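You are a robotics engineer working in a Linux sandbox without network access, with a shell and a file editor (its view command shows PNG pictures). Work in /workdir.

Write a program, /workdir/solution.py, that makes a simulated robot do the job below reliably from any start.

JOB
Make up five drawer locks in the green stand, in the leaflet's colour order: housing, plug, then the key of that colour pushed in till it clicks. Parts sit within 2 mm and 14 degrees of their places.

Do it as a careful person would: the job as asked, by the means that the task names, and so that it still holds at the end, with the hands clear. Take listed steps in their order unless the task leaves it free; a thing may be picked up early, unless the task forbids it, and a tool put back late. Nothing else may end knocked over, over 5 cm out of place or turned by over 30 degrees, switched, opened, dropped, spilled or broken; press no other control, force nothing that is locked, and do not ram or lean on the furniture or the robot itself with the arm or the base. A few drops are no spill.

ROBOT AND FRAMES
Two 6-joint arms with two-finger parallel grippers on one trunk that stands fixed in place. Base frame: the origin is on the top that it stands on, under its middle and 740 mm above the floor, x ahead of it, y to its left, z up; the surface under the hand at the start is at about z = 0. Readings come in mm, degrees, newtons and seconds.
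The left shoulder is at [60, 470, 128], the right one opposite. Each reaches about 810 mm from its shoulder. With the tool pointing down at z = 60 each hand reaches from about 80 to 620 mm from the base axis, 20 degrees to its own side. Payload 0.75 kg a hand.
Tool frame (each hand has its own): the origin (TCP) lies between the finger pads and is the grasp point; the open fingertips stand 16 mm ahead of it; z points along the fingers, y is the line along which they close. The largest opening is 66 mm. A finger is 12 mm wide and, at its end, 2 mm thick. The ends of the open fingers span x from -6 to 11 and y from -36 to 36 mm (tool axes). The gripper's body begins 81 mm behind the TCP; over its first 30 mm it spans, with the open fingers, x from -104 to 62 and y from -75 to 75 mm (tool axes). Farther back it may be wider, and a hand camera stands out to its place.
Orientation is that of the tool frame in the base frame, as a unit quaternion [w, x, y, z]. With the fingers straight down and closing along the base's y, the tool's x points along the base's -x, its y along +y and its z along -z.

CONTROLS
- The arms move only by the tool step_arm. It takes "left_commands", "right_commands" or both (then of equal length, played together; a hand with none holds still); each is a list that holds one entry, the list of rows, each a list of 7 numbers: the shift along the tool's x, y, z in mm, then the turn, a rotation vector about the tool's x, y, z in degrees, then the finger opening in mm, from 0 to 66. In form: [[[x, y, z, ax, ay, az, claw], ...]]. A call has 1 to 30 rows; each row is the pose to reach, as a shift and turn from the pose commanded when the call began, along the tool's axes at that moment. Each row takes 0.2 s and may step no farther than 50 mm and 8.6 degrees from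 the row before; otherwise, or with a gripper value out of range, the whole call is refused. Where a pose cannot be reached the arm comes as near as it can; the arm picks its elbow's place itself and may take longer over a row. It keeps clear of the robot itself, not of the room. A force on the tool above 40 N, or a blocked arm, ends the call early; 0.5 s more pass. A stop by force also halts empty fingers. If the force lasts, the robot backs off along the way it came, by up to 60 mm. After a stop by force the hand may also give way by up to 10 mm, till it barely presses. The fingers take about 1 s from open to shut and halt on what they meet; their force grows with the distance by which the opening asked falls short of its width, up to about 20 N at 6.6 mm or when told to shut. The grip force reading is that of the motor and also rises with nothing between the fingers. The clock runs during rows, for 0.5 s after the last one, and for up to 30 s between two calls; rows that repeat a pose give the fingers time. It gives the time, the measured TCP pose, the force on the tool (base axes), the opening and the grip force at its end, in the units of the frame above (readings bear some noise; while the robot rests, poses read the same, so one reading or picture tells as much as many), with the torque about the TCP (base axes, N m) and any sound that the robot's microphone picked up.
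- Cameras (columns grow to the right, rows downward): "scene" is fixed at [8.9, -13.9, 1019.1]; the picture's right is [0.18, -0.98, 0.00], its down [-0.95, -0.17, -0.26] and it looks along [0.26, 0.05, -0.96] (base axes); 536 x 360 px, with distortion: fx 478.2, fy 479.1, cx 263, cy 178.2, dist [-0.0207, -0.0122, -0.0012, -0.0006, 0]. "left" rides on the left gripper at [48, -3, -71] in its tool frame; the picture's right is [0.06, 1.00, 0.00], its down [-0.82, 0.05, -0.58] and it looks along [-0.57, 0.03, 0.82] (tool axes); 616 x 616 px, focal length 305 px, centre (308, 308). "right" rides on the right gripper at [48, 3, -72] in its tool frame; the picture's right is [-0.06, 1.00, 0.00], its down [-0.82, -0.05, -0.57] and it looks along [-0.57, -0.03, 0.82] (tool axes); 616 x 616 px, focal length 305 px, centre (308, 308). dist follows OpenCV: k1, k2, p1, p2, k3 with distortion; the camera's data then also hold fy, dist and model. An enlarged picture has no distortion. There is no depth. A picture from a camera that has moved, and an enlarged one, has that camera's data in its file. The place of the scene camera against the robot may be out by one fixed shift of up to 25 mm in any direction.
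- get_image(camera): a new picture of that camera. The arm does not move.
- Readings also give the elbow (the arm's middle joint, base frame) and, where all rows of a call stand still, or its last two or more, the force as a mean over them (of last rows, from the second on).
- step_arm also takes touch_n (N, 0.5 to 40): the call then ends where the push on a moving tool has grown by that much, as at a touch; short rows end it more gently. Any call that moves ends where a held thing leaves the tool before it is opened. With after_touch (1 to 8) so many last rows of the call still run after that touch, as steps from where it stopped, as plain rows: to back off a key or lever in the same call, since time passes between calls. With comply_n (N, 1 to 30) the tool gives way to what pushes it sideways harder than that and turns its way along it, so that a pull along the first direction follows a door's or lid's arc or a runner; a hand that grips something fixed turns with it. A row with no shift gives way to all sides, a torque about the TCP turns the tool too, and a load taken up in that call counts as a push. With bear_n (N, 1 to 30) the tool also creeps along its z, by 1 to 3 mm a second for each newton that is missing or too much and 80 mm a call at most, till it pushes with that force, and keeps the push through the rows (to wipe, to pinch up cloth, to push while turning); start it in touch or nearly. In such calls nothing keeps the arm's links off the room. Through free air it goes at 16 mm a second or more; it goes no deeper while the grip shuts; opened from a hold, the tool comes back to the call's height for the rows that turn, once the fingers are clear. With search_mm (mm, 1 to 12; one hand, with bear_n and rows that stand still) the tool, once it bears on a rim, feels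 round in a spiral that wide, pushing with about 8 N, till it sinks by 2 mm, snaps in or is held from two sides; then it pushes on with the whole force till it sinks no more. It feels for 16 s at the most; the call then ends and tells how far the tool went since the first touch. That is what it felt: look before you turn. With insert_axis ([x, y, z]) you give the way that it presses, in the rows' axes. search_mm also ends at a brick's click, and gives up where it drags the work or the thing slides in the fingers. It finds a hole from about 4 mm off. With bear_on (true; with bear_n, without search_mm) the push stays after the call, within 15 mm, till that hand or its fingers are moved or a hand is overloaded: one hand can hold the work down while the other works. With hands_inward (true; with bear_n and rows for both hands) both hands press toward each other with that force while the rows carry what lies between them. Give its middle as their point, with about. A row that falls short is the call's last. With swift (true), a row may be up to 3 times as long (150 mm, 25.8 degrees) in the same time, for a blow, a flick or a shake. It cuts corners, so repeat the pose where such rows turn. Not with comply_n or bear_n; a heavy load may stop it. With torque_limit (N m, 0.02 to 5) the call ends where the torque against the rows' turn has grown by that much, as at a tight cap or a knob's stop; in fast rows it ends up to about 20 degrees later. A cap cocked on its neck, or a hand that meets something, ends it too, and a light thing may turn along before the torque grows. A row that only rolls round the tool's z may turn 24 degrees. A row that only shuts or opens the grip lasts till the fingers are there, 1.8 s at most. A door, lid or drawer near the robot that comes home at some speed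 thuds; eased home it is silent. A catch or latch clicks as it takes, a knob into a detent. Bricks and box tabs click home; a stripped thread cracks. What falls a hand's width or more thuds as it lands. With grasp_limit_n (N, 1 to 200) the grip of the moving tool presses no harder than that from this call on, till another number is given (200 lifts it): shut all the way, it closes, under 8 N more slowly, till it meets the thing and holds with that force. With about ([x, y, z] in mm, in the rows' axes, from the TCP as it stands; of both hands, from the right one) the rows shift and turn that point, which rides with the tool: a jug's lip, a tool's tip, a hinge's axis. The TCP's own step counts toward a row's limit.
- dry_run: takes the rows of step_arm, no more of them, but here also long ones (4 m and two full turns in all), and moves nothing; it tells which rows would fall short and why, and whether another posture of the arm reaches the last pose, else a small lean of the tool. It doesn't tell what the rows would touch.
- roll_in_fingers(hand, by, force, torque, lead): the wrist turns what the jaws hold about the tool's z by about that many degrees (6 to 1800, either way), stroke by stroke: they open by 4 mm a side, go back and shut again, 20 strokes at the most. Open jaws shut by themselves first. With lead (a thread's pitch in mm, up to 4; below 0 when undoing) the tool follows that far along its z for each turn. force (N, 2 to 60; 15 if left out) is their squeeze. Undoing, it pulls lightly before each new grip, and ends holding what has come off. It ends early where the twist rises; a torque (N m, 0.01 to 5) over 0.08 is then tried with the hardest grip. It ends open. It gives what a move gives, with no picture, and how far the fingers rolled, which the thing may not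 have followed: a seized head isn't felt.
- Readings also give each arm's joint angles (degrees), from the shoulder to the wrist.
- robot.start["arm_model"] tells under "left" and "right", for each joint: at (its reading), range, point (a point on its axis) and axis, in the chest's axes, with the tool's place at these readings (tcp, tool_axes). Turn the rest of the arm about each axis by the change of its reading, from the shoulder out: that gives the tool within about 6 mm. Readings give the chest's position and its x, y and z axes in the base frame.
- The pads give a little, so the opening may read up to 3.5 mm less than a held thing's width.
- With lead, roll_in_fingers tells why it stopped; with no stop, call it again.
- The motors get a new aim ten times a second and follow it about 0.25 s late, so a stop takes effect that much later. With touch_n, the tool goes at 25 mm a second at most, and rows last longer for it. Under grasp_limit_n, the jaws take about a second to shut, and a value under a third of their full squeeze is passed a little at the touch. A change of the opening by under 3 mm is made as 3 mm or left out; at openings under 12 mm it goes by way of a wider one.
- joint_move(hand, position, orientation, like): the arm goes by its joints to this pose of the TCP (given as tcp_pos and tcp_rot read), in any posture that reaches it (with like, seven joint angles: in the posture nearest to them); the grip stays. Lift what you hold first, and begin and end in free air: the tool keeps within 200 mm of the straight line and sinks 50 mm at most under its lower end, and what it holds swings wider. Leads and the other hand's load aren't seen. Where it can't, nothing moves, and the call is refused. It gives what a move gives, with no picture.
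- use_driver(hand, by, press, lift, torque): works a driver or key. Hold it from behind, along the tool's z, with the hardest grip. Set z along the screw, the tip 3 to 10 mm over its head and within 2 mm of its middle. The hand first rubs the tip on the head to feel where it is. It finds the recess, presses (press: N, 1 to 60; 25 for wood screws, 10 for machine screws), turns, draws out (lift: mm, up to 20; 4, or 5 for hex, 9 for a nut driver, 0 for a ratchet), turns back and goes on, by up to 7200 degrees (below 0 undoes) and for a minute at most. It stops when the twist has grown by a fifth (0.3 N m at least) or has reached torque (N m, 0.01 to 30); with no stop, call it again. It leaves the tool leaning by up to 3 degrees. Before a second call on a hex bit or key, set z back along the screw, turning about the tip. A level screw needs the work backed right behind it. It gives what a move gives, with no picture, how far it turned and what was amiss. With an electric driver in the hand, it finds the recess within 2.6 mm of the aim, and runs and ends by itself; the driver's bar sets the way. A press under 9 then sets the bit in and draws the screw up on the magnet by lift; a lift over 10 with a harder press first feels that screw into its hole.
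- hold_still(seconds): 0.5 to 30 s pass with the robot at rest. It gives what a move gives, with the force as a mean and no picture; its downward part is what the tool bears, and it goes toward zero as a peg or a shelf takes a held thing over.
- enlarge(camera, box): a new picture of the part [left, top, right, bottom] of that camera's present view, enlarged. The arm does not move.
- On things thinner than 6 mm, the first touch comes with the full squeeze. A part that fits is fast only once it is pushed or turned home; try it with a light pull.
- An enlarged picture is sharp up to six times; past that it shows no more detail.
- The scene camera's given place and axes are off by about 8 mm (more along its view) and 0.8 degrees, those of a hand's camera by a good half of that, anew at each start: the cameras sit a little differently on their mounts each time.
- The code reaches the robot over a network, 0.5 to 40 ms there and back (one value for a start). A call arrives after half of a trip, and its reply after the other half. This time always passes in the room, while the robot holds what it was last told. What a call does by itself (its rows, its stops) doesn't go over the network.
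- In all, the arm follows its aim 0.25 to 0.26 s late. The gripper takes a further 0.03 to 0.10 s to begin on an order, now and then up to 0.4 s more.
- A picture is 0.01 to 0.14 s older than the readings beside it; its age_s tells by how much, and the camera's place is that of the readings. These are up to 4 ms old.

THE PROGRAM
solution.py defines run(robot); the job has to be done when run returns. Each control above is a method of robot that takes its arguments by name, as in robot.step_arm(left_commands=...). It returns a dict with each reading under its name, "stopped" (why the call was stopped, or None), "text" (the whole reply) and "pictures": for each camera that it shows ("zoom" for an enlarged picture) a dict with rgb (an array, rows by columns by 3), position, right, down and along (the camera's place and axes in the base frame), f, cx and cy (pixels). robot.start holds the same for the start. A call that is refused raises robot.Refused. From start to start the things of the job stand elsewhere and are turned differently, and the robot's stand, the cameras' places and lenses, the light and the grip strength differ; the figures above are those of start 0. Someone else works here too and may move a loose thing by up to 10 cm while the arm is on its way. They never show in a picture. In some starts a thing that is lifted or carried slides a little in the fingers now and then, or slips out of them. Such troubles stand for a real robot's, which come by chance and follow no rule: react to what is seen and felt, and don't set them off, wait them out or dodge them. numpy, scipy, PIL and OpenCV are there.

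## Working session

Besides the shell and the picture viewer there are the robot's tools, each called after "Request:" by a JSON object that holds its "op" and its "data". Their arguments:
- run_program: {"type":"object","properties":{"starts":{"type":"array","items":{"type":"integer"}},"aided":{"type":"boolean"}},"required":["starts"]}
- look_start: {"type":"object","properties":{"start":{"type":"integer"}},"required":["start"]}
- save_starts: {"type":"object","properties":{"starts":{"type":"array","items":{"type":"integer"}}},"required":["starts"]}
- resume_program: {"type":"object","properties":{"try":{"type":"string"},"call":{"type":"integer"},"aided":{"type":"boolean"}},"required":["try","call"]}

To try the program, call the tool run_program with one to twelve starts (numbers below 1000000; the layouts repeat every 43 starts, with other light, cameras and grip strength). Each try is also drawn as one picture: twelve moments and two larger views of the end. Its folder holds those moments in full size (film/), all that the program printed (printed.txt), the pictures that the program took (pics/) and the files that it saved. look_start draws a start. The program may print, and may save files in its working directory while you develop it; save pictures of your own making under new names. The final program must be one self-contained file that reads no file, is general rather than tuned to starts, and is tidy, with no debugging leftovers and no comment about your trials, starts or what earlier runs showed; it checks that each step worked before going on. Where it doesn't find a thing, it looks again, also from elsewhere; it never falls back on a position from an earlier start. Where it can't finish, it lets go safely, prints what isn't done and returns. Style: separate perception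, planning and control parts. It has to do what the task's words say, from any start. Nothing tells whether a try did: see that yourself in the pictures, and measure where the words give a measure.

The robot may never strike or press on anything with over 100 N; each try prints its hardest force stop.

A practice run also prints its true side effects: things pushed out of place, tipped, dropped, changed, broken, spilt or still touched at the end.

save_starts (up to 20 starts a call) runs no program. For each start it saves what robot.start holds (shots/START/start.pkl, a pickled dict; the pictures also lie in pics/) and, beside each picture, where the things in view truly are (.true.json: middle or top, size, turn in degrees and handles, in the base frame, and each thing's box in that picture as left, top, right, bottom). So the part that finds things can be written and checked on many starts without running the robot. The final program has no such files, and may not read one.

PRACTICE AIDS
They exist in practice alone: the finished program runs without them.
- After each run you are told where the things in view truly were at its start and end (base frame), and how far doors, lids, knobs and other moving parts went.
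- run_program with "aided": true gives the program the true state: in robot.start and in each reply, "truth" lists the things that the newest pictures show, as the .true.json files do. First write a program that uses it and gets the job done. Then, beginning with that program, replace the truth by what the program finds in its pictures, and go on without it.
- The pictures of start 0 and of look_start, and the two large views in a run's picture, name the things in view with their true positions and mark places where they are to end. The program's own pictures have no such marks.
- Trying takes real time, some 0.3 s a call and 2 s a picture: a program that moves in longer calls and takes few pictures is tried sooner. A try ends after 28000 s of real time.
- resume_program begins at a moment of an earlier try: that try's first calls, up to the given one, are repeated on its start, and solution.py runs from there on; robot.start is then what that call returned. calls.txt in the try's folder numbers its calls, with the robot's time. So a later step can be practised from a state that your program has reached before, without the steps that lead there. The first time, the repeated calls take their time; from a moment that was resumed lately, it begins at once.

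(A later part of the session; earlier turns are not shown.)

```bash
cd /workdir; cat dev/src/10_shapes.py dev/src/27_kinds.py dev/src/60_scout.py
```

```text
# ---------------------------------------------------------------- the things of the job, in millimetres

COLOURS = ("red", "green", "blue", "yellow", "white")

# The stand's frame lies in the middle of its top, with x from hole 1 to hole 5.
STAND_TOP, STAND_HALF_LENGTH, STAND_HALF_WIDTH, STAND_PLATE = 44.0, 130.0, 20.0, 8.0
STAND_LEG, STAND_FOOT_END, STAND_FOOT = 12.0, 152.0, 5.0
HOLE_PITCH, HOLE_RADIUS, HOLE_FLAT = 50.0, 9.88, 8.73
HOLE_X = HOLE_PITCH * np.arange(-2, 3)
STAND_BOXES = [((-STAND_HALF_LENGTH, -STAND_HALF_WIDTH, -STAND_PLATE), (STAND_HALF_LENGTH, STAND_HALF_WIDTH, 0))] + [
    ((min(s * a, s * b), -STAND_HALF_WIDTH, -STAND_TOP), (max(s * a, s * b), STAND_HALF_WIDTH, top))
    for s in (-1, 1)
    for a, b, top in ((STAND_HALF_LENGTH - STAND_LEG, STAND_HALF_LENGTH, 0),
                      (STAND_HALF_LENGTH, STAND_FOOT_END, STAND_FOOT - STAND_TOP))]

# The shell board, the plug holder and the key holder; a board's frame lies in the middle of its top.
BOARD_HALF_LENGTH, BOARD_HALF_WIDTH, BOARD_HEIGHTS, POCKET, POCKET_PITCH = 95.0, 22.0, (12.0, 24.0, 32.0), (6.2, 7.5), 36.0
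KEY_HOLDER_TOP = 59.0

# The leaflet's frame lies in the middle of its lower edge, with y up its face; the bar is the stand as drawn from above.
LEAFLET_HALF_WIDTH, LEAFLET_HEIGHT, LEAFLET_LEAN = 210.0, 300.0, Pose((0, 0, 3), turn(60 * EX))
LEAFLET_BAR, LEAFLET_BAR_HALF, LEAFLET_SCALE = Pose((135.2, 63.9, 0)), (60.8, 7.9), 0.4

# A part's frame lies in the middle of its top, with z up its axis and y along its notches, keyway or bow.
FLANGE_RADIUS, FLANGE_THICK, FLANGE_CHAMFER = 11.38, 3.05, 0.83
HOUSING_RADIUS, HOUSING_FLAT, HOUSING_LENGTH = 9.65, 8.42, 24.0
BORE_RADIUS, NOTCH_HALF_WIDTH, NOTCH_END = 6.4, 3.62, 8.0
CAP_RADIUS, CAP_THICK, CAP_ROUNDING = 7.39, 3.55, 1.5
PLUG_RADIUS, PLUG_BODY_END, PLUG_LENGTH, TANG, SLOT_HALF_THICK = 6.11, 28.3, 33.0, (1.7, 2.5), 0.7
KEYWAY_MOUTH, KEYWAY, KEYWAY_CHAMFER = (2.28, 4.78), (1.15, 3.71), 1.4
WAFER_Z, WAFER_HALF_WIDTH, WAFER_END, WAFER_HALF_THICK = -7.43 - 3.54 * np.arange(6), 3.13, 7.46, 0.6
BOW_HALF_WIDTH, BOW_HALF_THICK, BOW_ROUNDING, BOW_CORNER = 12.0, 2.95, 1.0, 4.5
BOW_SIDE_END, BOW_NECK, BOW_END, KEY_SHOULDER, KEY_LENGTH = 17.8, 7.9, 22.6, 26.8, 56.0
RING_SLOT = (4.15, 3.0, 6.0)
BLADE_HALF_THICK = 0.9
BLADE = [(5.22, -BOW_END), (5.22, -KEY_SHOULDER), (3.53, -KEY_SHOULDER), (3.53, -34.3), (2.3, -40.9), (3.48, -44.4), (2.28, -52.1)]

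# A finger's corners as x, distance outward from its pad, z in the tool frame.
FINGER_CORNERS = np.array([(8.6, 0, 16), (8.6, 1.7, 16), (-1.2, 0, 15.4), (-1.2, 1.7, 15.4), (11.3, 9.7, 0), (-6.8, 9.7, 0),
                           (28, 4, -42), (28, 27, -42), (-25, 6, -48), (-25, 27, -48)])
FINGERTIP, PADS, WIDE = np.array([3.7, 0.0, 16.0]), np.array([3.7, 0.0, 10.5]), 66.0
FINGER_ROOT = np.array([(x, y, z) for x, z in ((29, -44), (27, -58), (-25, -48), (18, -70), (-18, -70)) for y in (5, 28)])


def finger_points(corners, width, side):
    return (corners + [0, width / 2, 0]) * [1, side, 1]



def hand_spheres(opening):
    """Spheres that fill the gripper and the wrist, as rows of centre in the tool frame and radius."""
    z = np.array([-70, -57, -45, -35, -26, -18, -11, -5, 0, 4, 8, 12, 16.0])
    back, front, inner, outer = (np.interp(z, [-70, -45, 0, 16], side) for side in
                                 ([-18, -25, -6.8, -1.2], [18, 28, 11.3, 8.6], [5, 4, 0, 0], [28, 27, 9.7, 1.7]))
    fingers = [np.c_[x, side * (y + opening / 2), z, 0.08 * (16 - z)]
               for x in (back, (back + front) / 2, front) for y in (inner, outer) for side in (1, -1)]
    rail = [(x, y, -86, 22) for x in (-14, 14) for y in np.linspace(-64, 64, 7)]
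    body = [(54, 0, -79, 21), (38, 0, -98, 24), (-88, 0, -113, 33), (-58, 0, -113, 33), (0, 0, -125, 46), (0, 0, -165, 46), (0, 0, -200, 50)]
    return np.vstack([*fingers, rail, body])


# ---------------------------------------------------------------- perception: kinds of parts and the state of the table

OPENING_MARGIN, SEAT_TOLERANCE = 9.0, 2.0


class Kind:
    """What is known of one kind of part.

    rests are its poses on a level support at the origin, by name; drums fill it, as radius, top and bottom;
    width is what the fingers hold, holds are the depths under its top at which they may, each with their leans to its axis;
    seat is the height of its top over the stand when it is home, entry how far it then reaches into what takes it,
    and lead the depth past which it can no longer catch on the rim.
    """

    def __init__(self, name, model, drums, width, holds, rests, seat, entry, lead):
        self.name, self.model, self.drums, self.width, self.holds = name, model, drums, width, holds
        self.rests, self.seat, self.entry, self.lead = rests, seat, entry, lead
        self.length, self.opening = -drums[-1][2], width + OPENING_MARGIN
        self.middle, self.tip = -EZ * self.length / 2, -EZ * self.length

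    def rim(self, seat):
        """The height of the opening that takes the part."""
        return seat.p[2] - self.length + self.entry

    def hull(self, margin=0.0):
        if self is KEY:
            return np.array([(x * (BOW_HALF_THICK + margin), y * (r + margin), z) for x in (1, -1) for y in (1, -1)
                             for r, top, bottom in self.drums for z in (top + margin, bottom - margin)])
        return np.vstack([ring(r + margin, z, 16)[:, :3] for r, top, bottom in self.drums for z in (top + margin, bottom - margin)])

    def solids(self, pose):
        return [block(pose, (-BOW_HALF_THICK, -r, bottom), (BOW_HALF_THICK, r, top)) if self is KEY else
                Solid(pose * Pose((0, 0, (top + bottom) / 2)), (0, 0, (top - bottom) / 2), r) for r, top, bottom in self.drums]


def lying(length, height, slope, roll):
    """A part on its side, with its middle at that height and its top toward +x."""
    return Pose((0, 0, height), about(EY, 90.0 - slope) @ about(EZ, roll)) * Pose((0, 0, length / 2))


FROM_TOP, FROM_SIDE, FROM_TIP = (0, 10, 20, 28, 35, 42, 49, 56, 70, 90), (75, 90, 105), (90, 110, 124, 131, 138, 145)
HOUSING = Kind("housing", housing_model, [(FLANGE_RADIUS, 0, -FLANGE_THICK), (HOUSING_RADIUS, -FLANGE_THICK, -HOUSING_LENGTH)],
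               2 * FLANGE_RADIUS, {1.7: FROM_TOP, 12.0: FROM_SIDE, 19.0: FROM_TIP},
               {"standing": [Pose((0, 0, HOUSING_LENGTH))], "inverted": [Pose(R=DOWN)],
                "lying": [lying(HOUSING_LENGTH, 10.0, 8, 0), lying(HOUSING_LENGTH, 10.5, 5, 60), lying(HOUSING_LENGTH, 10.5, 5, 120)]},
               FLANGE_THICK, HOUSING_LENGTH - FLANGE_THICK, 4.5)
PLUG = Kind("plug", plug_model, [(CAP_RADIUS, 0, -PLUG_BODY_END), (3.8, -PLUG_BODY_END, -PLUG_LENGTH)],
            2 * CAP_RADIUS, {1.7: FROM_TOP, 14.0: FROM_SIDE, 24.0: FROM_TIP},
            {"standing": [upright(0, 0, PLUG_LENGTH, yaw) for yaw in (0, 180)], "inverted": [Pose(R=DOWN)],
             "lying": [lying(PLUG_LENGTH, 6.7 + 0.7 * (roll % 180 > 0), 3 * (roll % 180 == 0), roll) for roll in (0, 90, 180, 270)]},
            HOUSING.seat + CAP_THICK, PLUG_LENGTH - CAP_THICK, 10.5)
KEY = Kind("key", key_model, [(BOW_HALF_WIDTH, 0, -BOW_END), (BLADE[2][0], -BOW_END, -KEY_LENGTH)],
           2 * BOW_HALF_WIDTH, {10.0: (0, 10, 20, 28, 35, 90, 110, 124, 138, 152, 166, 180), 15.0: (42, 49, 56, 70, 80)},
           {"standing": [Pose((0, 0, KEY_HOLDER_TOP))], "lying": [lying(KEY_LENGTH, BOW_HALF_THICK, 0, 0)]},
           PLUG.seat + KEY_SHOULDER, KEY_LENGTH - KEY_SHOULDER, 5.5)
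KINDS = (HOUSING, PLUG, KEY)


class Part:
    """A part as it was seen: misfits tell how unlike each colour it looked, support how sure the find is; lock is where it sticks."""

    def __init__(self, kind, pose, misfits=None, support=1.0, lock=None):
        self.kind, self.pose, self.support, self.lock = kind, pose, support, lock
        self.misfits = misfits or {colour: 9.0 * (colour != lock.colour) for colour in COLOURS}
        self.colour = lock.colour if lock else None

    @property
    def middle(self):
        return self.pose(self.kind.middle)

    @property
    def standing(self):
        return slant(self.pose.R[:, 2]) < 30


class Lock:
    """One of the stand's five places; parts holds the poses, in the stand's frame, of what is home there."""

    def __init__(self, index, colour):
        self.index, self.colour, self.parts = index, colour, {}
        self.clicked, self.pushes = False, 0

    def holds(self, kind, pose):
        """Whether a part that is seen at a pose is home; a key must have clicked, or have been pushed hard time and again."""
        return pose.p[2] < kind.seat + SEAT_TOLERANCE and (kind is not KEY or self.clicked or self.pushes > 2)

    def seat(self, kind):
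        """Where a part of this kind belongs, in the stand's frame."""
        if kind is HOUSING:
            return Pose((HOLE_X[self.index], 0, kind.seat))
        under = self.parts[KINDS[KINDS.index(kind) - 1]]
        return upright(*under.p[:2], kind.seat, under.yaw)


class World:
    """Where the things on the table are."""

    def __init__(self, bases):
        self.stand, self.leaflet = None, None
        self.boards, self.parts, self.locks = [], [], []
        self.robot = [Solid(Pose((0, 0, 400)), (0, 0, 400), 25), Solid(Pose((0, 0, 15)), (0, 0, 15), 58)]
        for x, y, _ in bases:
            self.robot += [Solid(Pose((x, y, 10)), (0, 0, 10), 103), Solid(Pose((x, y, 60)), (0, 0, 60), 58)]

    def furniture(self):
        if self.leaflet is None:
            solids = [block(upright(360, -70, 0, -90) * LEAFLET_LEAN, (-330, 0, -200), (330, LEAFLET_HEIGHT, 0))]
        else:
            solids = [block(self.leaflet, (-LEAFLET_HALF_WIDTH, -3, -170), (LEAFLET_HALF_WIDTH, LEAFLET_HEIGHT, 0))]
        return self.robot + solids

    def supports(self, filled=True):
        """The boards and the stand; the stand filled down to the table, or open under its plate."""
        solids = [block(board, (-BOARD_HALF_LENGTH, -BOARD_HALF_WIDTH, -board.p[2]), (BOARD_HALF_LENGTH, BOARD_HALF_WIDTH, 0))
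                  for board in self.boards]
        boxes = [((-x, -STAND_HALF_WIDTH, -STAND_TOP), (x, STAND_HALF_WIDTH, top))
                 for x, top in ((STAND_HALF_LENGTH, 0), (STAND_FOOT_END, STAND_FOOT + 3 - STAND_TOP))]
        return solids + [block(self.stand, *box) for box in (boxes if filled else STAND_BOXES) if self.stand is not None]

    def hides(self, points, eye):
        """Which points the boards and the stand hide from an eye."""
        return np.any([behind(solid.pose.inv()(points), solid.pose.inv()(eye), 1.5 - solid.half, solid.half - 1.5)
                       for solid in self.supports(filled=False)], 0)

    def seated(self):
        return [Part(kind, self.stand * pose, lock=lock) for lock in self.locks for kind, pose in lock.parts.items()]

    def solids(self, without=None, filled=True):
        parts = [part for part in self.parts + self.seated() if part is not without]
        return self.furniture() + self.supports(filled) + [solid for part in parts for solid in part.kind.solids(part.pose)]

    def has_room(self, point):
        """Whether a loose part may lie at a point."""
        low = np.array([[*point[:2], 10.0]])
        return -40 < point[0] < 620 and abs(point[1]) < 640 and min(solid.distance(low)[0] for solid in self.furniture()) > 4

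    def floors(self, point, margin):
        """Heights of the supports within a margin of a point, seen from above; the table unless a board covers it well."""
        gaps = [(solid.top, Solid(solid.pose, [*solid.half[:2], 1e3]).distance(point[None])[0]) for solid in self.supports()]
        heights = [height for height, gap in gaps if gap < margin]
        return heights if any(gap < -margin for _, gap in gaps[:len(self.boards)]) else heights + [0.0]


# ---------------------------------------------------------------- control: looking round

SURVEY_TILES = [[left, 0, left + 250, 250] for left in (0, 183, 366)]

# Views of the stand for calibration: mm along it from its middle, distance, and the hand's yaw and leans in degrees.
STAND_VIEWS = [(40, 230, 0, 15, 0), (80, 190, 60, 10, -10), (90, 180, -60, 15, 10), (60, 150, 0, 5, 15), (110, 150, 20, -15, -10),
               (20, 170, -20, 30, -5), (100, 130, 0, 10, 0)]


class Scout:
    """Takes the hands round to see things, and keeps the world up to date."""

    def __init__(self, robot):
        self.arms = [Arm(robot, "left"), Arm(robot, "right")]
        self.world = World([arm.chain.points[0] for arm in self.arms])
        self.busy = list(self.arms)
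        self.stand, self.stand_lost, self.surveys = None, False, 0

    def park(self, arm):
        if arm in self.busy:
            arm.swing(arm.chain.reach(Pose((270, 480 * arm.sign, 240), DOWN)), self.world.solids(), claw=WIDE)
            self.busy.remove(arm)

    def use(self, arm):
        """Gets the other arm out of the way."""
        for other in self.arms:
            if other is not arm:
                self.park(other)
        self.busy = [arm]

    def view_from(self, target, distance, arms=None, **options):
        """Brings a hand to where its camera looks at a point; None if no hand gets there."""
        arm, q = vantage(arms or self.arms, np.array(target, float), distance, self.world.solids(), **options)
        if arm is not None:
            self.use(arm)
            arm.swing(q, self.world.solids(), claw=WIDE)
        return arm

    def aim(self, arm, target, distance, yaw, inward, ahead):
        """Turns a hand's camera on a point, leaning farther inward where the arm needs that; tells whether it could."""
        sight = arm.eye.pose.R @ about(EX, 24.0) @ EZ
        for extra in (0, 10, 20, 30):
            R = turn([-arm.sign * (inward + extra), ahead, 0]) @ about(EZ, arm.sign * yaw) @ DOWN
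            tool = Pose(target, R) * Pose(-arm.eye.pose.p - distance * sight)
            q = arm.chain.reach(tool)
            if q[2] > 25 and q[4] > 12 and tool.p[2] > 88:
                if arm_clearance(arm.chain, q[None], hand_spheres(WIDE), self.world.solids(), 20.0)[0] > 15:
                    arm.swing(q, self.world.solids())
                    return True
        return False

    def measure_eye(self, arm):
        for openings in ((24.0, WIDE), (36.0, 14.0, WIDE)):
            views, widths = [], []
            for opening in openings:
                arm.grip(opening)
                view = arm.look(arm.pose((3, 0, 5)), 60) if opening < 30 else arm.look()
                view.camera, view.hidden[:] = arm.eye.given, 0
                views.append(view)
                widths.append(arm.width)
            eye = find_eye(views, widths)
            if eye is not None:
                arm.eye.measured = eye
                return
        raise Mishap(f"the {arm.side} camera doesn't show the fingers")

    def calibrate(self):
        """Finds the stand, and with it where the hands and their cameras truly are."""
        calibration = Calibration(self.arms)
        for arm in self.arms:
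            self.use(arm)
            known = self.world.stand is not None
            guess = self.world.stand if known else upright(240, 0, STAND_TOP, -90)
            for k, (shift, distance, yaw) in enumerate([((0, 0, 0), 280, 0), ((-40, 30, 0), 320, 20), ((40, -30, 0), 320, -20)]):
                if self.aim(arm, guess.p + shift, distance, yaw, 25, 0):
                    if arm.eye.measured is arm.eye.given:
                        self.measure_eye(arm)
                    view = arm.look()
                    fit = search_stand(view, guess, 70 if known else 130)
                    note(first=(arm.side, round(fit.score, 2), fit.count))  #DBG
                    if fit.score > 0.55 and fit.count > 150:
                        break
            else:
                raise Mishap(f"the {arm.side} hand doesn't find the stand")
            calibration.add(arm, view, fit)
            self.world.stand = calibration.stand
            for along, *place in STAND_VIEWS:
                if self.aim(arm, calibration.stand((-arm.sign * along, 0, 0)), *place):
                    view = arm.look()
                    fit = search_stand(view, calibration.stand, 18)
                    view.forget()
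                    note(cal=(arm.side, round(fit.score, 2), fit.count, fit.pose.minus(calibration.stand)))  #DBG
                    if fit.score > 0.55:
                        calibration.add(arm, view, fit)
            calibration.revise()
            self.stand = self.world.stand = calibration.stand
        note(calibrated=calibration.state, scores=[round(s.score, 2) for s in calibration.sightings])  #DBG

    def study_leaflet(self):
        """Finds the leaflet and reads the colour order from it."""
        for across, distance in ((-80, 370), (-170, 330), (10, 350), (-120, 400)):
            arm = self.view_from((520, across, 70), distance, side=(1, 0.05, -0.5))
            leaflet = arm and find_leaflet(arm.look())
            if leaflet is None:
                continue
            self.world.leaflet, bar = leaflet, leaflet(LEAFLET_BAR.p)
            arm = self.view_from(bar, 0.65 * distance, side=-leaflet.R[:, 2] - 0.4 * EZ)
            order = arm and read_leaflet(arm.look(bar, 190), leaflet)
            note(leaflet=leaflet, order=order)  #DBG
            if order:
                self.world.locks = [Lock(index, colour) for index, colour in enumerate(order)]
                return
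        raise Mishap("the leaflet can't be read")

    def scan(self, places, **options):
        """Enlarged pictures of the table round some places."""
        views, sheet = [], rectangle(LEAFLET_HALF_WIDTH + 4, LEAFLET_HEIGHT / 2, 0, 30)[:, :3] + EY * (LEAFLET_HEIGHT / 2 - 3)
        self.world.stand = self.stand
        for x, y in places:
            arm = self.view_from((x, y, 15), 290, **options)
            for box in SURVEY_TILES if arm else ():
                views.append(arm.look(box=box))
                note(tile=len(views))  #DBG
                views[-1].hide(self.world.leaflet(sheet))
        return views

    def take_stock(self, views):
        """Brings the loose parts up to date from some views; one that they should show and don't is doubted."""
        world = self.world
        found, unseen = merged(find_parts(views, world, [part for part in world.parts if not part.lock]), world.parts)
        for part in unseen:
            if not part.lock and any(view.shows(view.project(part.middle), 50) for view in views):
                part.support = min(part.support, DOUBTFUL_SUPPORT)
        world.parts = sort_out(found + unseen, world)
        for lock in world.locks:
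            keys = [part for part in world.parts if part.kind is KEY and part.colour == lock.colour]
            if KEY not in lock.parts and not any(key.standing or key.lock or key.support > SURE_SUPPORT for key in keys):
                fallen = find_fallen_key(views, world, lock.colour)
                if fallen:
                    world.parts = sort_out([part for part in world.parts if part not in keys and not clash(part, fallen)] + [fallen], world)
        note(surveyed=[(p.kind.name, p.colour, p.pose, p.support, 100) for p in world.parts], boards=world.boards, stand=world.stand)  #DBG

    def survey(self):
        """Looks over the whole table for the boards and the loose parts, each time from other places."""
        shift, yaw = [((0, 0), 0), ((60, 90), 25), ((-50, -90), -25)][self.surveys % 3]
        self.surveys += 1
        columns = (370, 30, -310) if self.arms[0] in self.busy else (-310, 30, 370)
        views = self.scan([(x + shift[0], y + shift[1]) for k, y in enumerate(columns) for x in (135, 285, 435)[::(-1) ** k]], yaw=yaw)
        boards = find_boards(views)
        self.world.boards = boards + [old for old in self.world.boards if not any(new.p[2] == old.p[2] for new in boards)]
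        self.take_stock(views)

    def look_under(self):
        """Looks aslant from both sides for parts under the stand and behind it."""
        ends = self.stand(np.outer([-90, 0, 90], EX))[:, :2]
        self.take_stock(self.scan(ends, side=(0.65, 0, -1)) + self.scan(ends[::-1], side=(-0.65, 0, -1)))

    def look_round(self, point):
        """Looks for the loose parts within a hand's length of a point."""
        self.take_stock(self.scan([(point[0] + 52 * k, point[1] + 40 * (-1) ** k) for k in range(-2, 3)]))

    def see_stand(self, view):
        """The stand's pose as a close view tells it."""
        stand = refit(view, bench_model(self.world.locks), self.stand, 2.5)
        if stand is None:
            self.stand_lost = True
            raise Mishap("the stand isn't clear to see")
        return stand

    def find_stand_again(self):
        for side in (EX, -EX):
            arm = self.view_from(self.stand.p, 290, side=0.3 * side - EZ)
            view = arm and arm.look()
            fit = arm and search_stand(view, self.stand, 110, [lock.index for lock in self.world.locks if not lock.parts])
            if fit and fit.score > 0.5 and fit.count > 120:
                self.stand = self.world.stand = levelled(view, fit.pose, STAND_TOP, fit.pose.p)
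                self.stand_lost = False
                return
        raise Mishap("the stand isn't found")

    def inspect(self, arm, part):
        """Brings the world up to date round a part that a hand hovers over; gives the part as it is now seen."""
        world, view = self.world, arm.look(part.middle, 125)
        if part.lock:
            return self.judge(view, part.lock, part.kind)

        def refitted(pose, model, slack, solid):
            seen = solid.distance(part.middle[None])[0] < 45 and refit(view, model, pose, slack)
            return levelled(view, seen, pose.p[2], part.middle) if seen else pose

        supports = world.supports()
        world.boards = [refitted(board, board_model(board.p[2], 2.0), 4.0, solid) for board, solid in zip(world.boards, supports)]
        world.stand = refitted(self.stand, bench_model(world.locks), 2.5, supports[-1])
        others = [other for other in world.parts if other is not part]
        found = find_parts([view], world, [part] + [other for other in others if np.linalg.norm(other.middle - part.middle) < 70])
        found, others = merged(found, others)
        world.parts = sort_out(found + others, world, found)
        same = [new for new in found if new in world.parts and new.kind is part.kind and (new.kind is HOUSING or new.colour == part.colour)]
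        note(inspected=part.pose, found=[(p.kind.name, p.colour, p.pose, p.support) for p in found])  #DBG
        if not same:
            raise Mishap(f"a {part.kind.name} is no longer where it was seen")
        return min(same, key=lambda new: np.linalg.norm(new.middle - part.middle))

    def judge(self, view, lock, kind):
        """Records whether a lock's part is home, from a view of it; gives the part if it is stuck on its way there."""
        lock.parts[kind] = lock.seat(kind)
        stand = refit(view, bench_model(self.world.locks), self.stand, 2.5) or self.stand
        del lock.parts[kind]
        pose = find_in_lock(view, stand, lock, kind)
        self.world.parts = [part for part in self.world.parts if part.lock is not lock]
        if pose is None:
            raise Mishap(f"the {kind.name} isn't in the {lock.colour} lock")
        if lock.holds(kind, pose):
            lock.parts[kind] = pose
            return None
        self.world.stand = levelled(view, stand, STAND_TOP, stand(pose.p))
        self.world.parts.append(Part(kind, self.world.stand * pose, lock=lock))
        return self.world.parts[-1]

    def check(self, lock, kind):
        """Goes to look whether a lock's part is home, from a second side if the first doesn't show it."""
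        seat = self.stand * lock.seat(kind)
        for side in (EX, -EX):
            arm = self.view_from(seat.p, 165, side=0.6 * side - EZ)
            with suppress(Mishap):
                return arm and self.judge(arm.look(seat.p, 140), lock, kind)
```

```bash
cd /workdir; cat dev/src/35_find.py
```

```text
# ---------------------------------------------------------------- perception: finding things

# Each colour's hue, how far that may stray, and its least saturation.
HUES = {"red": (3, 20, 0.28), "yellow": (47, 16, 0.35), "green": (128, 50, 0.2), "blue": (213, 35, 0.33)}
LEAST_SUPPORT, DOUBTFUL_SUPPORT, FIRM_SUPPORT, SURE_SUPPORT, WORST_MISFIT = 0.3, 0.37, 0.42, 0.5, 1.5


def colour_misfits(rgb):
    """How far a colour is from each of COLOURS; under 1 is a match."""
    hue, saturation, _ = cv2.cvtColor(np.float32([[rgb]]), cv2.COLOR_RGB2HSV)[0, 0]
    misfits = {name: max(abs(wrap(hue - own)) / stray, least / max(saturation, 0.01)) for name, (own, stray, least) in HUES.items()}
    return {**misfits, "white": saturation / 0.24}


def misfits_of(view, kind, pose):
    """How unlike each colour a plug's cap or a key's bow looks, on the faces that mirror least of the table."""
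    if kind is HOUSING:
        return dict.fromkeys(COLOURS, 0.0)
    eye = pose.inv()(view.camera.p)
    if kind is PLUG:
        out = ring(1.0, 0, 36)[:, :3]
        points = np.vstack([6.0 * out, CAP_RADIUS * out - 2.4 * EZ])
        normals = np.vstack([0 * out + EZ, out])
    else:
        y, z = (a.ravel() for a in np.meshgrid(np.linspace(-7, 7, 6), np.linspace(-9, -17, 6)))
        points = np.vstack([np.c_[0 * y + np.sign(eye[0]) * BOW_HALF_THICK, y, z], np.c_[0 * y, y, 0 * y],
                            np.c_[y / 7, 0 * y + np.sign(eye[1]) * BOW_HALF_WIDTH, z]])
        normals = np.repeat([np.sign(eye[0]) * EX, EZ, np.sign(eye[1]) * EY], len(y), 0)
    uv = view.project(pose(points))
    seen = view.shows(uv) & (normals @ unit(eye) > 0.25)
    upward = seen & (normals @ pose.R[2] > 0.5)
    seen = upward if upward.sum() >= 5 else seen
    return colour_misfits(np.median(sample(view.rgb, uv[seen]), 0)) if seen.sum() >= 5 else dict.fromkeys(COLOURS, 9.0)


def find_leaflet(view):
    """The leaflet's pose, or None."""
    rough = [upright(490, -70, 0, yaw) * LEAFLET_LEAN for yaw in np.arange(-106, -73, 2.5)]
    shifts = level_grid(np.arange(-150, 151, 8.0), np.arange(-200, 201, 8.0))
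    poses = hunt(view, leaflet_model(10.0)(None), *spread_out(rough, shifts), [6, 6, 0.7, 1.5], [9, 7, 5, 3])
    fit = max((fit_edges([(view, leaflet_model())], pose, [10, 10, 3, 1, 1, 3], [8, 6, 4, 3, 2]) for pose in poses), key=lambda fit: fit.evidence)
    return fit.pose if fit.score > 0.5 and fit.count > 80 else None


def read_leaflet(view, leaflet):
    """The colours from hole 1 to hole 5, as the leaflet draws them from above; None if they aren't clear."""
    edges = rectangle(*LEAFLET_BAR_HALF, 0, 2.0, dark=1)
    bar = fit_edges([(view, lambda eye: edges)], leaflet * LEAFLET_BAR, [8, 8, 8, 1, 1, 1], [10, 7, 5, 3, 2, 1])
    misfits = []
    for x in LEAFLET_SCALE * HOLE_X:
        uv = view.project(bar.pose(square_grid(1.8, 0.6) + x * EX))
        if not view.shows(uv).all():
            return None
        misfits.append([colour_misfits(sample(view.rgb, uv).mean(0))[colour] for colour in COLOURS])
    holes, colours = linear_sum_assignment(misfits)
    return [COLOURS[k] for k in colours] if bar.score > 0.6 and np.array(misfits)[holes, colours].max() < WORST_MISFIT else None


def find_boards(views):
    """The wooden boards: found by their colour in a map of the table, then fitted by their edges."""
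    xs, ys = np.arange(-60, 620, 3.0), np.arange(-620, 640, 3.0)
    cells = level_grid(xs, ys) + 20 * EZ
    warmth, weight = np.zeros(len(cells)), np.zeros(len(cells))
    for view in views:
        uv = view.project(cells)
        seen = view.shows(uv) & (view.depth(cells) > 50)
        tone = np.log(sample(view.rgb, uv[seen]) + 20.0) if seen.any() else np.zeros((0, 3))
        steep = unit(view.camera.p - cells[seen])[:, 2] ** 6
        warmth[seen] += steep * (tone[:, 0] - tone[:, 2])
        weight[seen] += steep
    seen = weight > 0
    warmth[seen] /= weight[seen]
    wood = np.float32(seen * (np.clip((warmth - np.median(warmth[seen]) - 0.08) / 0.2, 0, 1) - 0.35)).reshape(len(ys), len(xs))
    yaws, kernel, scores = np.arange(0, 180, 3.0), square_grid(114, 3.0), []
    for yaw in yaws:
        x, y, _ = np.abs(kernel @ about(EZ, yaw)).T
        out = np.maximum(x - BOARD_HALF_LENGTH, y - BOARD_HALF_WIDTH).reshape(77, 77)
        scores.append(cv2.filter2D(wood, -1, np.float32(1.0 * (out < 0) - 0.7 * ((out > 0) & (out < 12))) / (out < 0).sum()).ravel())
    best, which, found = np.max(scores, 0), np.argmax(scores, 0), []
    while len(found) <= len(BOARD_HEIGHTS) and best.max() > 0.3:
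        k = best.argmax()
        near = [view for view in views if view.shows(view.project(cells[k] + np.outer([-80, 0, 80], about(EZ, yaws[which[k]])[:, 0]))).any()]
        found.append([fit_edges([(view, board_model(height)) for view in near], upright(*cells[k, :2], height, yaws[which[k]]),
                                [8, 8, 0.7, 0.2, 0.2, 3], [10, 8, 6, 4, 3, 2, 1.5]) for height in BOARD_HEIGHTS])
        note(board=(best.max(), [round(f.evidence) for f in found[-1]]))  #DBG
        best[block(upright(*cells[k], yaws[which[k]]), (-150, -38, -50), (150, 38, 50)).distance(cells) < 0] = 0
        for view in near:
            view.forget()
    evidence = np.reshape([[fit.evidence for fit in fits] for fits in found], (-1, len(BOARD_HEIGHTS)))
    fits = [(found[k][j], BOARD_HEIGHTS[j]) for k, j in zip(*linear_sum_assignment(-evidence))]
    return [upright(*fit.pose.p[:2], height, fit.pose.yaw) for fit, height in fits if fit.score > 0.3]


def busy_spots(view, world):
    """Pixels round which edges run every way and aren't those of the stand or a board: likely parts, with their strength."""
    scale = view.scale(view.on_level(view.size / 2, 15))
    gx, gy = (cv2.Sobel(view.tone(1.0), cv2.CV_32F, *axis) / 4 for axis in ((1, 0), (0, 1)))
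    xx, xy, yy = ((a * b).mean(-1) for a, b in ((gx, gx), (gx, gy), (gy, gy)))
    known = view.hidden.copy()
    for pose, model in [(world.stand, stand_model(1.0))] + [(board, board_model(board.p[2], 1.0)) for board in world.boards]:
        uv = view.project(pose(model(pose.inv()(view.camera.p))[:, :3]))
        u, v = uv[view.shows(uv, 0)].astype(int).T
        known[v, u] = 1
    known = cv2.dilate(known, cv2.getStructuringElement(cv2.MORPH_ELLIPSE, (2 * int(2.0 * scale) + 1,) * 2))
    size = xx + yy
    weight = (known == 0) * size / (size ** 2 + 0.07 ** 4)
    xx, xy, yy = (cv2.GaussianBlur(np.float32(weight * a), (0, 0), 7 * scale) for a in (xx, xy, yy))
    busy = (xx + yy) / 2 - np.hypot((xx - yy) / 2, xy)
    peaks = (busy == cv2.dilate(busy, np.ones((2 * int(8 * scale) + 1,) * 2, np.uint8))) & (busy > 0.06)
    return [(busy[v, u], np.array([u, v]) + 0.5, None) for v, u in zip(*np.nonzero(peaks))]


def mark_of(kind):
    """The middle of what shows best of a part."""
    return -BOW_END / 2 * EZ if kind is KEY else kind.middle


def unhidden(model, pose, world):
    """A model without the edges that the stand and the boards hide while it is near a pose."""
    def seen(eye):
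        edges = model(eye)
        hidden = world.hides(pose(edges[:, :3]), pose(eye))
        return edges[~hidden] if hidden.mean() < 0.6 else edges

    return seen


def rated(view, kind, pose, seated, world=None):
    """The part at a pose, with what a view says of it; of a housing, whose body mirrors the table, the bore counts most."""
    eye, model = pose.inv()(view.camera.p), kind.model(seated=seated)
    edges = (model if world is None else unhidden(model, pose, world))(eye)
    support = support_of(view, placed(edges, pose), pose(mark_of(kind) * (kind is KEY or not seated)))
    if kind is HOUSING and abs(unit(eye)[2]) > 0.55:
        bore = notched_bore(0 if eye[2] > 0 else -HOUSING_LENGTH, 0.7, 0)
        support = (support + support_of(view, placed(bore, pose), pose(bore[:, :3].mean(0)))) / 2
    return Part(kind, pose, misfits_of(view, kind, pose), support)


def floors_for(view, uv, world, height):
    """The supports on which a thing may rest whose mark shows at a pixel, that high above them."""
    marks = {floor: view.on_level(uv, floor + height) for floor in {0.0, *(solid.top for solid in world.supports())}}
    return [floor for floor, mark in marks.items() if floor in world.floors(mark, 11) and not world.hides(mark[None] + 4 * EZ, view.camera.p)[0]]


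class Guess:
    """Rough poses of a part. Its mark is so high over what it rests on; or over the table, if it is upheld by more than a floor."""

    def __init__(self, kind, poses, height, evidence=np.inf, in_holder=False, upheld=False):
        self.kind, self.poses, self.height, self.evidence = kind, poses, height, evidence
        self.in_holder, self.upheld = in_holder, upheld or in_holder


def old_guesses(view, known):
    """Guesses for a part that was seen before: as it was then, or with one end propped up."""
    kind, mark, in_holder = known.kind, mark_of(known.kind), known.kind is KEY and known.standing
    fit = locate(view, kind, known.pose, (3.0, 1.5, 2, 6), in_holder)
    if kind is KEY and abs(known.pose.R[2, 0]) < 0.97:
        return [Guess(kind, [fit.pose], known.pose(mark)[2], in_holder=in_holder, upheld=True)]
    pairs = [(fit.pose, known.pose)]
    if fit.score < 0.55 and not known.standing:
        propped = locate(view, kind, known.pose, (3.0, 4.0, 10, 12))
        pairs += [(propped.pose, propped.pose)] * (propped.evidence > 1.3 * fit.evidence)
    return [Guess(kind, [pose], resting(mark)[2] - resting(kind.hull())[:, 2].min()) for pose, resting in pairs]


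def new_guesses(view, uv, world, kind, rest):
    """Guesses for a part that shows near a pixel and rests in the way named."""
    poses, in_holder, shifts = kind.rests[rest], kind is KEY and rest == "standing", square_grid(12.0, 2.0)
    mark, coarse = poses[0](mark_of(kind)), kind.model(2.0, seated=in_holder)
    if in_holder and BOARD_HEIGHTS[2] not in world.floors(view.on_level(uv, mark[2]), 11):
        return
    for floor in [0.0] if in_holder else floors_for(view, uv, world, mark[2]):
        centre, found = view.on_level(uv, floor + mark[2]), []
        for yaw in np.arange(0, 360 if rest == "lying" else 180, 15.0):
            pose = upright(*centre[:2], floor, yaw) * Pose(-mark * [1, 1, 0]) * poses[0]
            edges = coarse(pose.inv()(view.camera.p))
            scores = match(view, edges, *spread_out([pose], shifts), 1.5 * view.scale(centre))
            found.append((scores.max() * len(edges), pose.shifted(shifts[scores.argmax()])))
        for _, start in sorted(found, key=lambda pair: -pair[0])[:3 if rest == "lying" else 2]:
            fit = fit_edges([(view, coarse)], start, [3, 3, 1, 2, 2, 8], [2.5, 1.7, 1.2])
            yield Guess(kind, [fit.pose * poses[0].inv() * pose for pose in poses], mark[2], fit.evidence, in_holder)


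def identify(view, uv, world, known=None):
    """The loose part that a view shows near a pixel, or None; known is a part that was seen there before."""
    guesses, options = old_guesses(view, known) if known else [], []
    guesses += [guess for kind in KINDS for rest in kind.rests for guess in new_guesses(view, uv, world, kind, rest)]
    for guess in sorted(guesses, key=lambda guess: -guess.evidence)[:8]:
        kind, model = guess.kind, guess.kind.model(seated=guess.in_holder)
        fit = max((fit_edges([(view, model)], pose, [2, 2, 1.5, 2, 2, 5], [1.5, 1.2, 1, 0.8, 0.6]) for pose in guess.poses),
                  key=lambda fit: fit.evidence)
        part = rated(view, kind, fit.pose, guess.in_holder, world if kind is KEY and np.isinf(guess.evidence) else None)
        mark = fit.pose(mark_of(kind))
        floors = [0.0] if guess.upheld else floors_for(view, view.project(mark), world, guess.height)
        if floors and part.support > LEAST_SUPPORT and min(part.misfits.values()) < WORST_MISFIT:
            height = guess.height + min(floors, key=lambda floor: abs(floor + guess.height - mark[2]))
            part.pose = fit.pose.shifted(view.on_level(view.project(mark), height) - mark)
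            note(dz=mark[2] - height, kind=kind.name, support=part.support)  #DBG
            options.append((fit.evidence * part.support, part))
    return max(options, key=lambda option: option[0], default=(0, None))[1]


def spots_in(views, world, expected=()):
    """View, pixel and known part of each place that is worth a look, the most telling first."""
    spots = []
    slots = [board((k * POCKET_PITCH, 0, 16)) for board in world.boards if board.p[2] == BOARD_HEIGHTS[2] for k in range(-2, 3)]
    for view in views:
        marks = [(2 - k / 100, view.project(part.pose(mark_of(part.kind))), part) for k, part in enumerate(expected)]
        for strength, uv, known in marks + busy_spots(view, world) + [(0.04, view.project(slot), None) for slot in slots]:
            point = view.on_level(uv, 20)
            if world.has_room(point) and view.shows(uv):
                whole = view.shows(uv + 17 * view.scale(point) * ring(1, 0, 12)[:, :2]).mean()
                spots.append((strength * whole ** 3 * unit(view.camera.p - point)[2], view, uv, known))
        view.forget()
    return [spot[1:] for spot in sorted(spots, key=lambda spot: -spot[0])]


def find_parts(views, world, expected=()):
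    """The loose parts in some views; it looks first where parts are expected."""
    fitted, found = world.seated() + [part for part in world.parts if part.lock], []
    for view, uv, known in spots_in(views, world, expected):
        if any(covers(view, part, uv) for part in fitted + found if part.support > FIRM_SUPPORT):
            continue
        part = identify(view, uv, world, known)
        view.forget()
        note(spot=(0, view.on_level(uv, 20), part and (part.kind.name, part.middle, part.support)))  #DBG
        if part and world.has_room(part.middle) and all(part.support > rival.support for rival in fitted + found if clash(part, rival)):
            found = [other for other in found if not clash(part, other)] + [part]
    return found


def key_guesses(view, uv):
    """The poses, of all that a key can have, in which it best matches a view round a pixel."""
    centre, coarse, mark = view.on_level(uv, 20), KEY.model(2.0), mark_of(KEY)
    sight, guesses = unit(view.camera.p - centre), []
    across = Rotation.align_vectors([sight], [EZ])[0].as_matrix()
    spins, shifts = across @ about(EZ, np.arange(0, 360.0, 10)), square_grid(14.0, 2.0) @ across.T
    for polar in np.arange(20.0, 170, 14):
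        for azimuth in np.linspace(0, 180, 2 + int(10 * np.sin(np.radians(polar))), endpoint=False):
            poses = Pose(centre, spins @ about(EY, -polar) @ about(EZ, -azimuth)) * Pose(-mark)
            edges = coarse(poses[0].inv()(view.camera.p))
            p, R = spread_out(poses, shifts)
            scores = match(view, edges, p, R, 1.5 * view.scale(centre))
            guesses.append((scores.max() * np.sqrt(len(edges)), Pose(p[scores.argmax()], R[scores.argmax()])))
    return [pose for _, pose in sorted(guesses, key=lambda guess: -guess[0])[:25]]


def tinged(view, uv, colour):
    """Whether a good patch of what shows round a pixel has a colour."""
    patch = uv + square_grid(16, 2)[:, :2] * view.scale(view.on_level(uv, 20))
    return sum(colour_misfits(rgb)[colour] < 1 for rgb in sample(view.rgb, patch)) > 8


def agreed_fits(views, guesses, world):
    """The best fits of a key to several views, from guesses that suit the first and may be off along its line of sight."""
    view, coarse, starts = views[0], KEY.model(2.0), []
    for guess in guesses:
        pose = fit_edges([(view, coarse)], guess, [3, 3, 3, 10, 10, 10], [2.5, 1.7, 1.2, 1]).pose
        mark = pose(mark_of(KEY))
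        slid = pose.shifted(view.on_level(view.project(mark), np.arange(2, 75, 1.5)[:, None]) - mark)
        scores = sum(match(other, coarse(pose.inv()(other.camera.p)), slid.p, slid.R, 2 * other.scale(mark)) for other in views)
        starts.append((scores.max(), slid[scores.argmax()]))
    return [fit_edges([(other, unhidden(KEY.model(), start, world)) for other in views], start, [4, 4, 4, 10, 10, 10], [3, 2.5, 2, 1.5, 1.2, 1])
            for _, start in sorted(starts, key=lambda start: -start[0])[:4]]


def find_fallen_key(views, world, colour):
    """A key of a colour that leans or is wedged somewhere, found where views from several places agree; or None."""
    known, options = world.seated() + [part for part in world.parts if part.support > SURE_SUPPORT], []
    spots = [(view, uv) for view, uv, _ in spots_in(views, world) if tinged(view, uv, colour) and not any(covers(view, part, uv) for part in known)]
    for view, uv in spots[:10]:
        sights = [view] + [other for other in views if other.shows(other.project(view.on_level(uv, 20)), 20)
                           and np.linalg.norm(other.camera.p - view.camera.p) > 40]
        for fit in agreed_fits(sights, key_guesses(view, uv), world) if len(sights) > 1 else ():
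            poses = [fit_edges([(sight, KEY.model())], fit.pose, [1, 1, 1, 2, 2, 2], [1.5, 1, 0.7]).pose for sight in sights]
            best, second = sorted((rated(sight, KEY, pose, False, world) for sight, pose in zip(sights, poses)), key=lambda part: -part.support)[:2]
            note(fallen=fit.pose(KEY.middle), tilt=slant(fit.pose.R[:, 2]), score=fit.score, supports=[best.support, second.support, fit.evidence], misfit=best.misfits[colour])  #DBG
            if fit.score > 0.45 and second.support > FIRM_SUPPORT and best.misfits[colour] < WORST_MISFIT:
                options.append((fit.evidence / len(sights), Part(KEY, fit.pose, best.misfits, best.support)))
        for sight in sights:
            sight.forget()
    return max(options, key=lambda option: option[0], default=(0, None))[1]


def clash(part, other):
    """Whether two finds are too close together to be two things."""
    return np.linalg.norm(part.pose(mark_of(part.kind)) - other.pose(mark_of(other.kind))) < 13


def covers(view, part, uv):
    """Whether a part's outline in a view takes in a pixel."""
    hull = cv2.convexHull(np.float32(view.project(part.pose(part.kind.hull(2.0)))))
    return cv2.pointPolygonTest(hull, tuple(map(float, uv)), False) >= 0


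def merged(found, known):
    """The new finds that count and the known parts that they leave; a weak find doesn't oust a better one."""
    found = [new for new in found if not any(clash(new, old) and new.support < min(old.support, FIRM_SUPPORT) for old in known)]
    return found, [old for old in known if old.lock or not any(clash(old, new) for new in found)]


def sort_out(parts, world, fresh=()):
    """Those finds that best make up what is still to be fitted, each plug and key with a colour of its own."""
    kept = []
    for kind in KINDS:
        found = [part for part in parts if part.kind is kind]
        colours = [lock.colour for lock in world.locks if kind not in lock.parts]
        misfits = np.reshape([[part.misfits[colour] for colour in colours] for part in found], (len(found), len(colours)))
        worst = np.array([min(WORST_MISFIT, min(part.misfits.values()) + 0.5) for part in found])
        trust = np.array([part.support + (part in fresh and part.support > FIRM_SUPPORT) for part in found])
        gains = np.where(misfits < worst[:, None], 2 + trust[:, None] - np.maximum(misfits, 0.8), 0)
        for k, j in zip(*linear_sum_assignment(-gains)):
            if gains[k, j] > 0:
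                found[k].colour = colours[j]
                kept.append(found[k])
    return kept + [part for part in parts if part.kind is HOUSING and part.support > FIRM_SUPPORT and part not in kept]


def locate(view, kind, guess, slack, seated=False, possible=lambda pose: True):
    """Fits a part that lies within some slack of a guess: mm across the line of sight and along it, degrees of tilt and turn."""
    across, along, tilt, spin = slack
    model, coarse = kind.model(seated=seated), kind.model(2.0, seated=seated)
    random = np.random.default_rng(0)
    steps = random.normal(size=(2500, 3)) * across + random.normal(size=(2500, 1)) * along * unit(guess.p - view.camera.p)
    turns = guess.R @ turn(random.normal(size=(2500, 3)) * [tilt, tilt, spin])
    starts = hunt(view, coarse(guess.inv()(view.camera.p)), guess.p + steps, turns, [0.8, along / 2, tilt / 2, spin / 2], [1.2, 0.9, 0.6], 3, 800)
    loose = np.r_[[max(across, along)] * 3, tilt, tilt, spin]
    fits = [fit_edges([(view, model)], start, loose, [1, 0.7, 0.5, 0.35, 0.3], guess) for start in starts]
    fits += [fit_edges([(view, model)], guess, loose, reaches) for reaches in ([2.5, 2, 1.5, 1, 0.7, 0.5, 0.35, 0.3], [0.7, 0.5, 0.35, 0.3])]
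    return max((fit for fit in fits if possible(fit.pose)), key=lambda fit: fit.evidence, default=Fit(guess))


def find_held(view, tool, kind, held):
    """The pose in the tool frame of a part that may have slid or pivoted between the pads since it was held thus; or None."""
    def centred(pose):
        return abs(tool.inv()(pose(EZ * pose.inv()(tool(PADS))[2]))[1]) < 1.3

    fit = locate(view, kind, tool * held, (1.0, 1.5, 3, 5), possible=centred)
    if fit.score < 0.58:
        guesses = [tool * Pose(PADS, about(EY, lean)) * held.shifted(-PADS) for lean in range(-45, 46, 15)]
        other = max((locate(view, kind, guess, (2.0, 2.5, 6, 8), possible=centred) for guess in guesses), key=lambda fit: fit.evidence)
        fit = other if other.evidence > 1.1 * fit.evidence else fit
    note(held=tool.inv() * fit.pose, kind=kind.name, guess=held, score=fit.score, count=fit.count)  #DBG
    return tool.inv() * fit.pose if fit.score > 0.4 and fit.count > 40 else None


def refit(view, model, guess, slack):
    """A large thing's pose, known to within a slack in mm, as a close view tells it; None if too little of it shows."""
    edges = model(guess.inv()(view.camera.p))
    fits = [fit_edges([(view, lambda eye: edges)], guess.shifted(shift), [slack, slack, 2, 0.5, 0.5, 1], [2.5, 2, 1.5, 1, 0.7, 0.5], guess)
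            for shift in square_grid(slack, slack)]
    fit = max(fits, key=lambda fit: fit.evidence)
    note(refit=fit.pose, guess=guess, score=fit.score, count=fit.count)  #DBG
    return fit.pose if fit.score > 0.4 and fit.count > 50 else None


def levelled(view, pose, height, near):
    """A flat top's fitted pose, slid along the line of sight near a point to the height that it must have."""
    point = pose(pose.inv()(near) * [1, 1, 0])
    return upright(*(pose.p + view.on_level(view.project(point), height) - point)[:2], height, pose.yaw)


def find_in_lock(view, stand, lock, kind):
    """The pose in the stand's frame of a lock's part, home or stuck on its way there; None if it isn't there."""
    seat = stand * lock.seat(kind)
    fits = [locate(view, kind, seat, (0.7, 1.5, 2, 5), seated=True)]
    if fits[0].score < 0.6:
        fits += [locate(view, kind, seat.shifted(height * EZ), (1.5, 2.5, 5, 8), seated=True) for height in np.arange(3, kind.entry + 3, 5)]
    fit = max(fits, key=lambda fit: fit.evidence)
    part, pose = rated(view, kind, fit.pose, True), stand.inv() * fit.pose
    note(seated=pose, kind=kind.name, off=pose.minus(lock.seat(kind)), score=fit.score, support=part.support, misfit=part.misfits[lock.colour])  #DBG
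    clear = (part.support + fit.score) / 2 > 0.47 and part.misfits[lock.colour] < WORST_MISFIT
    if not clear or np.hypot(pose.p[0] - HOLE_X[lock.index], pose.p[1]) > 10:
        return None
    if pose.p[2] < kind.seat + SEAT_TOLERANCE:
        return stand.inv() * Pose(view.on_level(view.project(fit.pose.p), seat.p[2]), seat.R @ about(EZ, (seat.inv() * fit.pose).yaw))
    return pose
```

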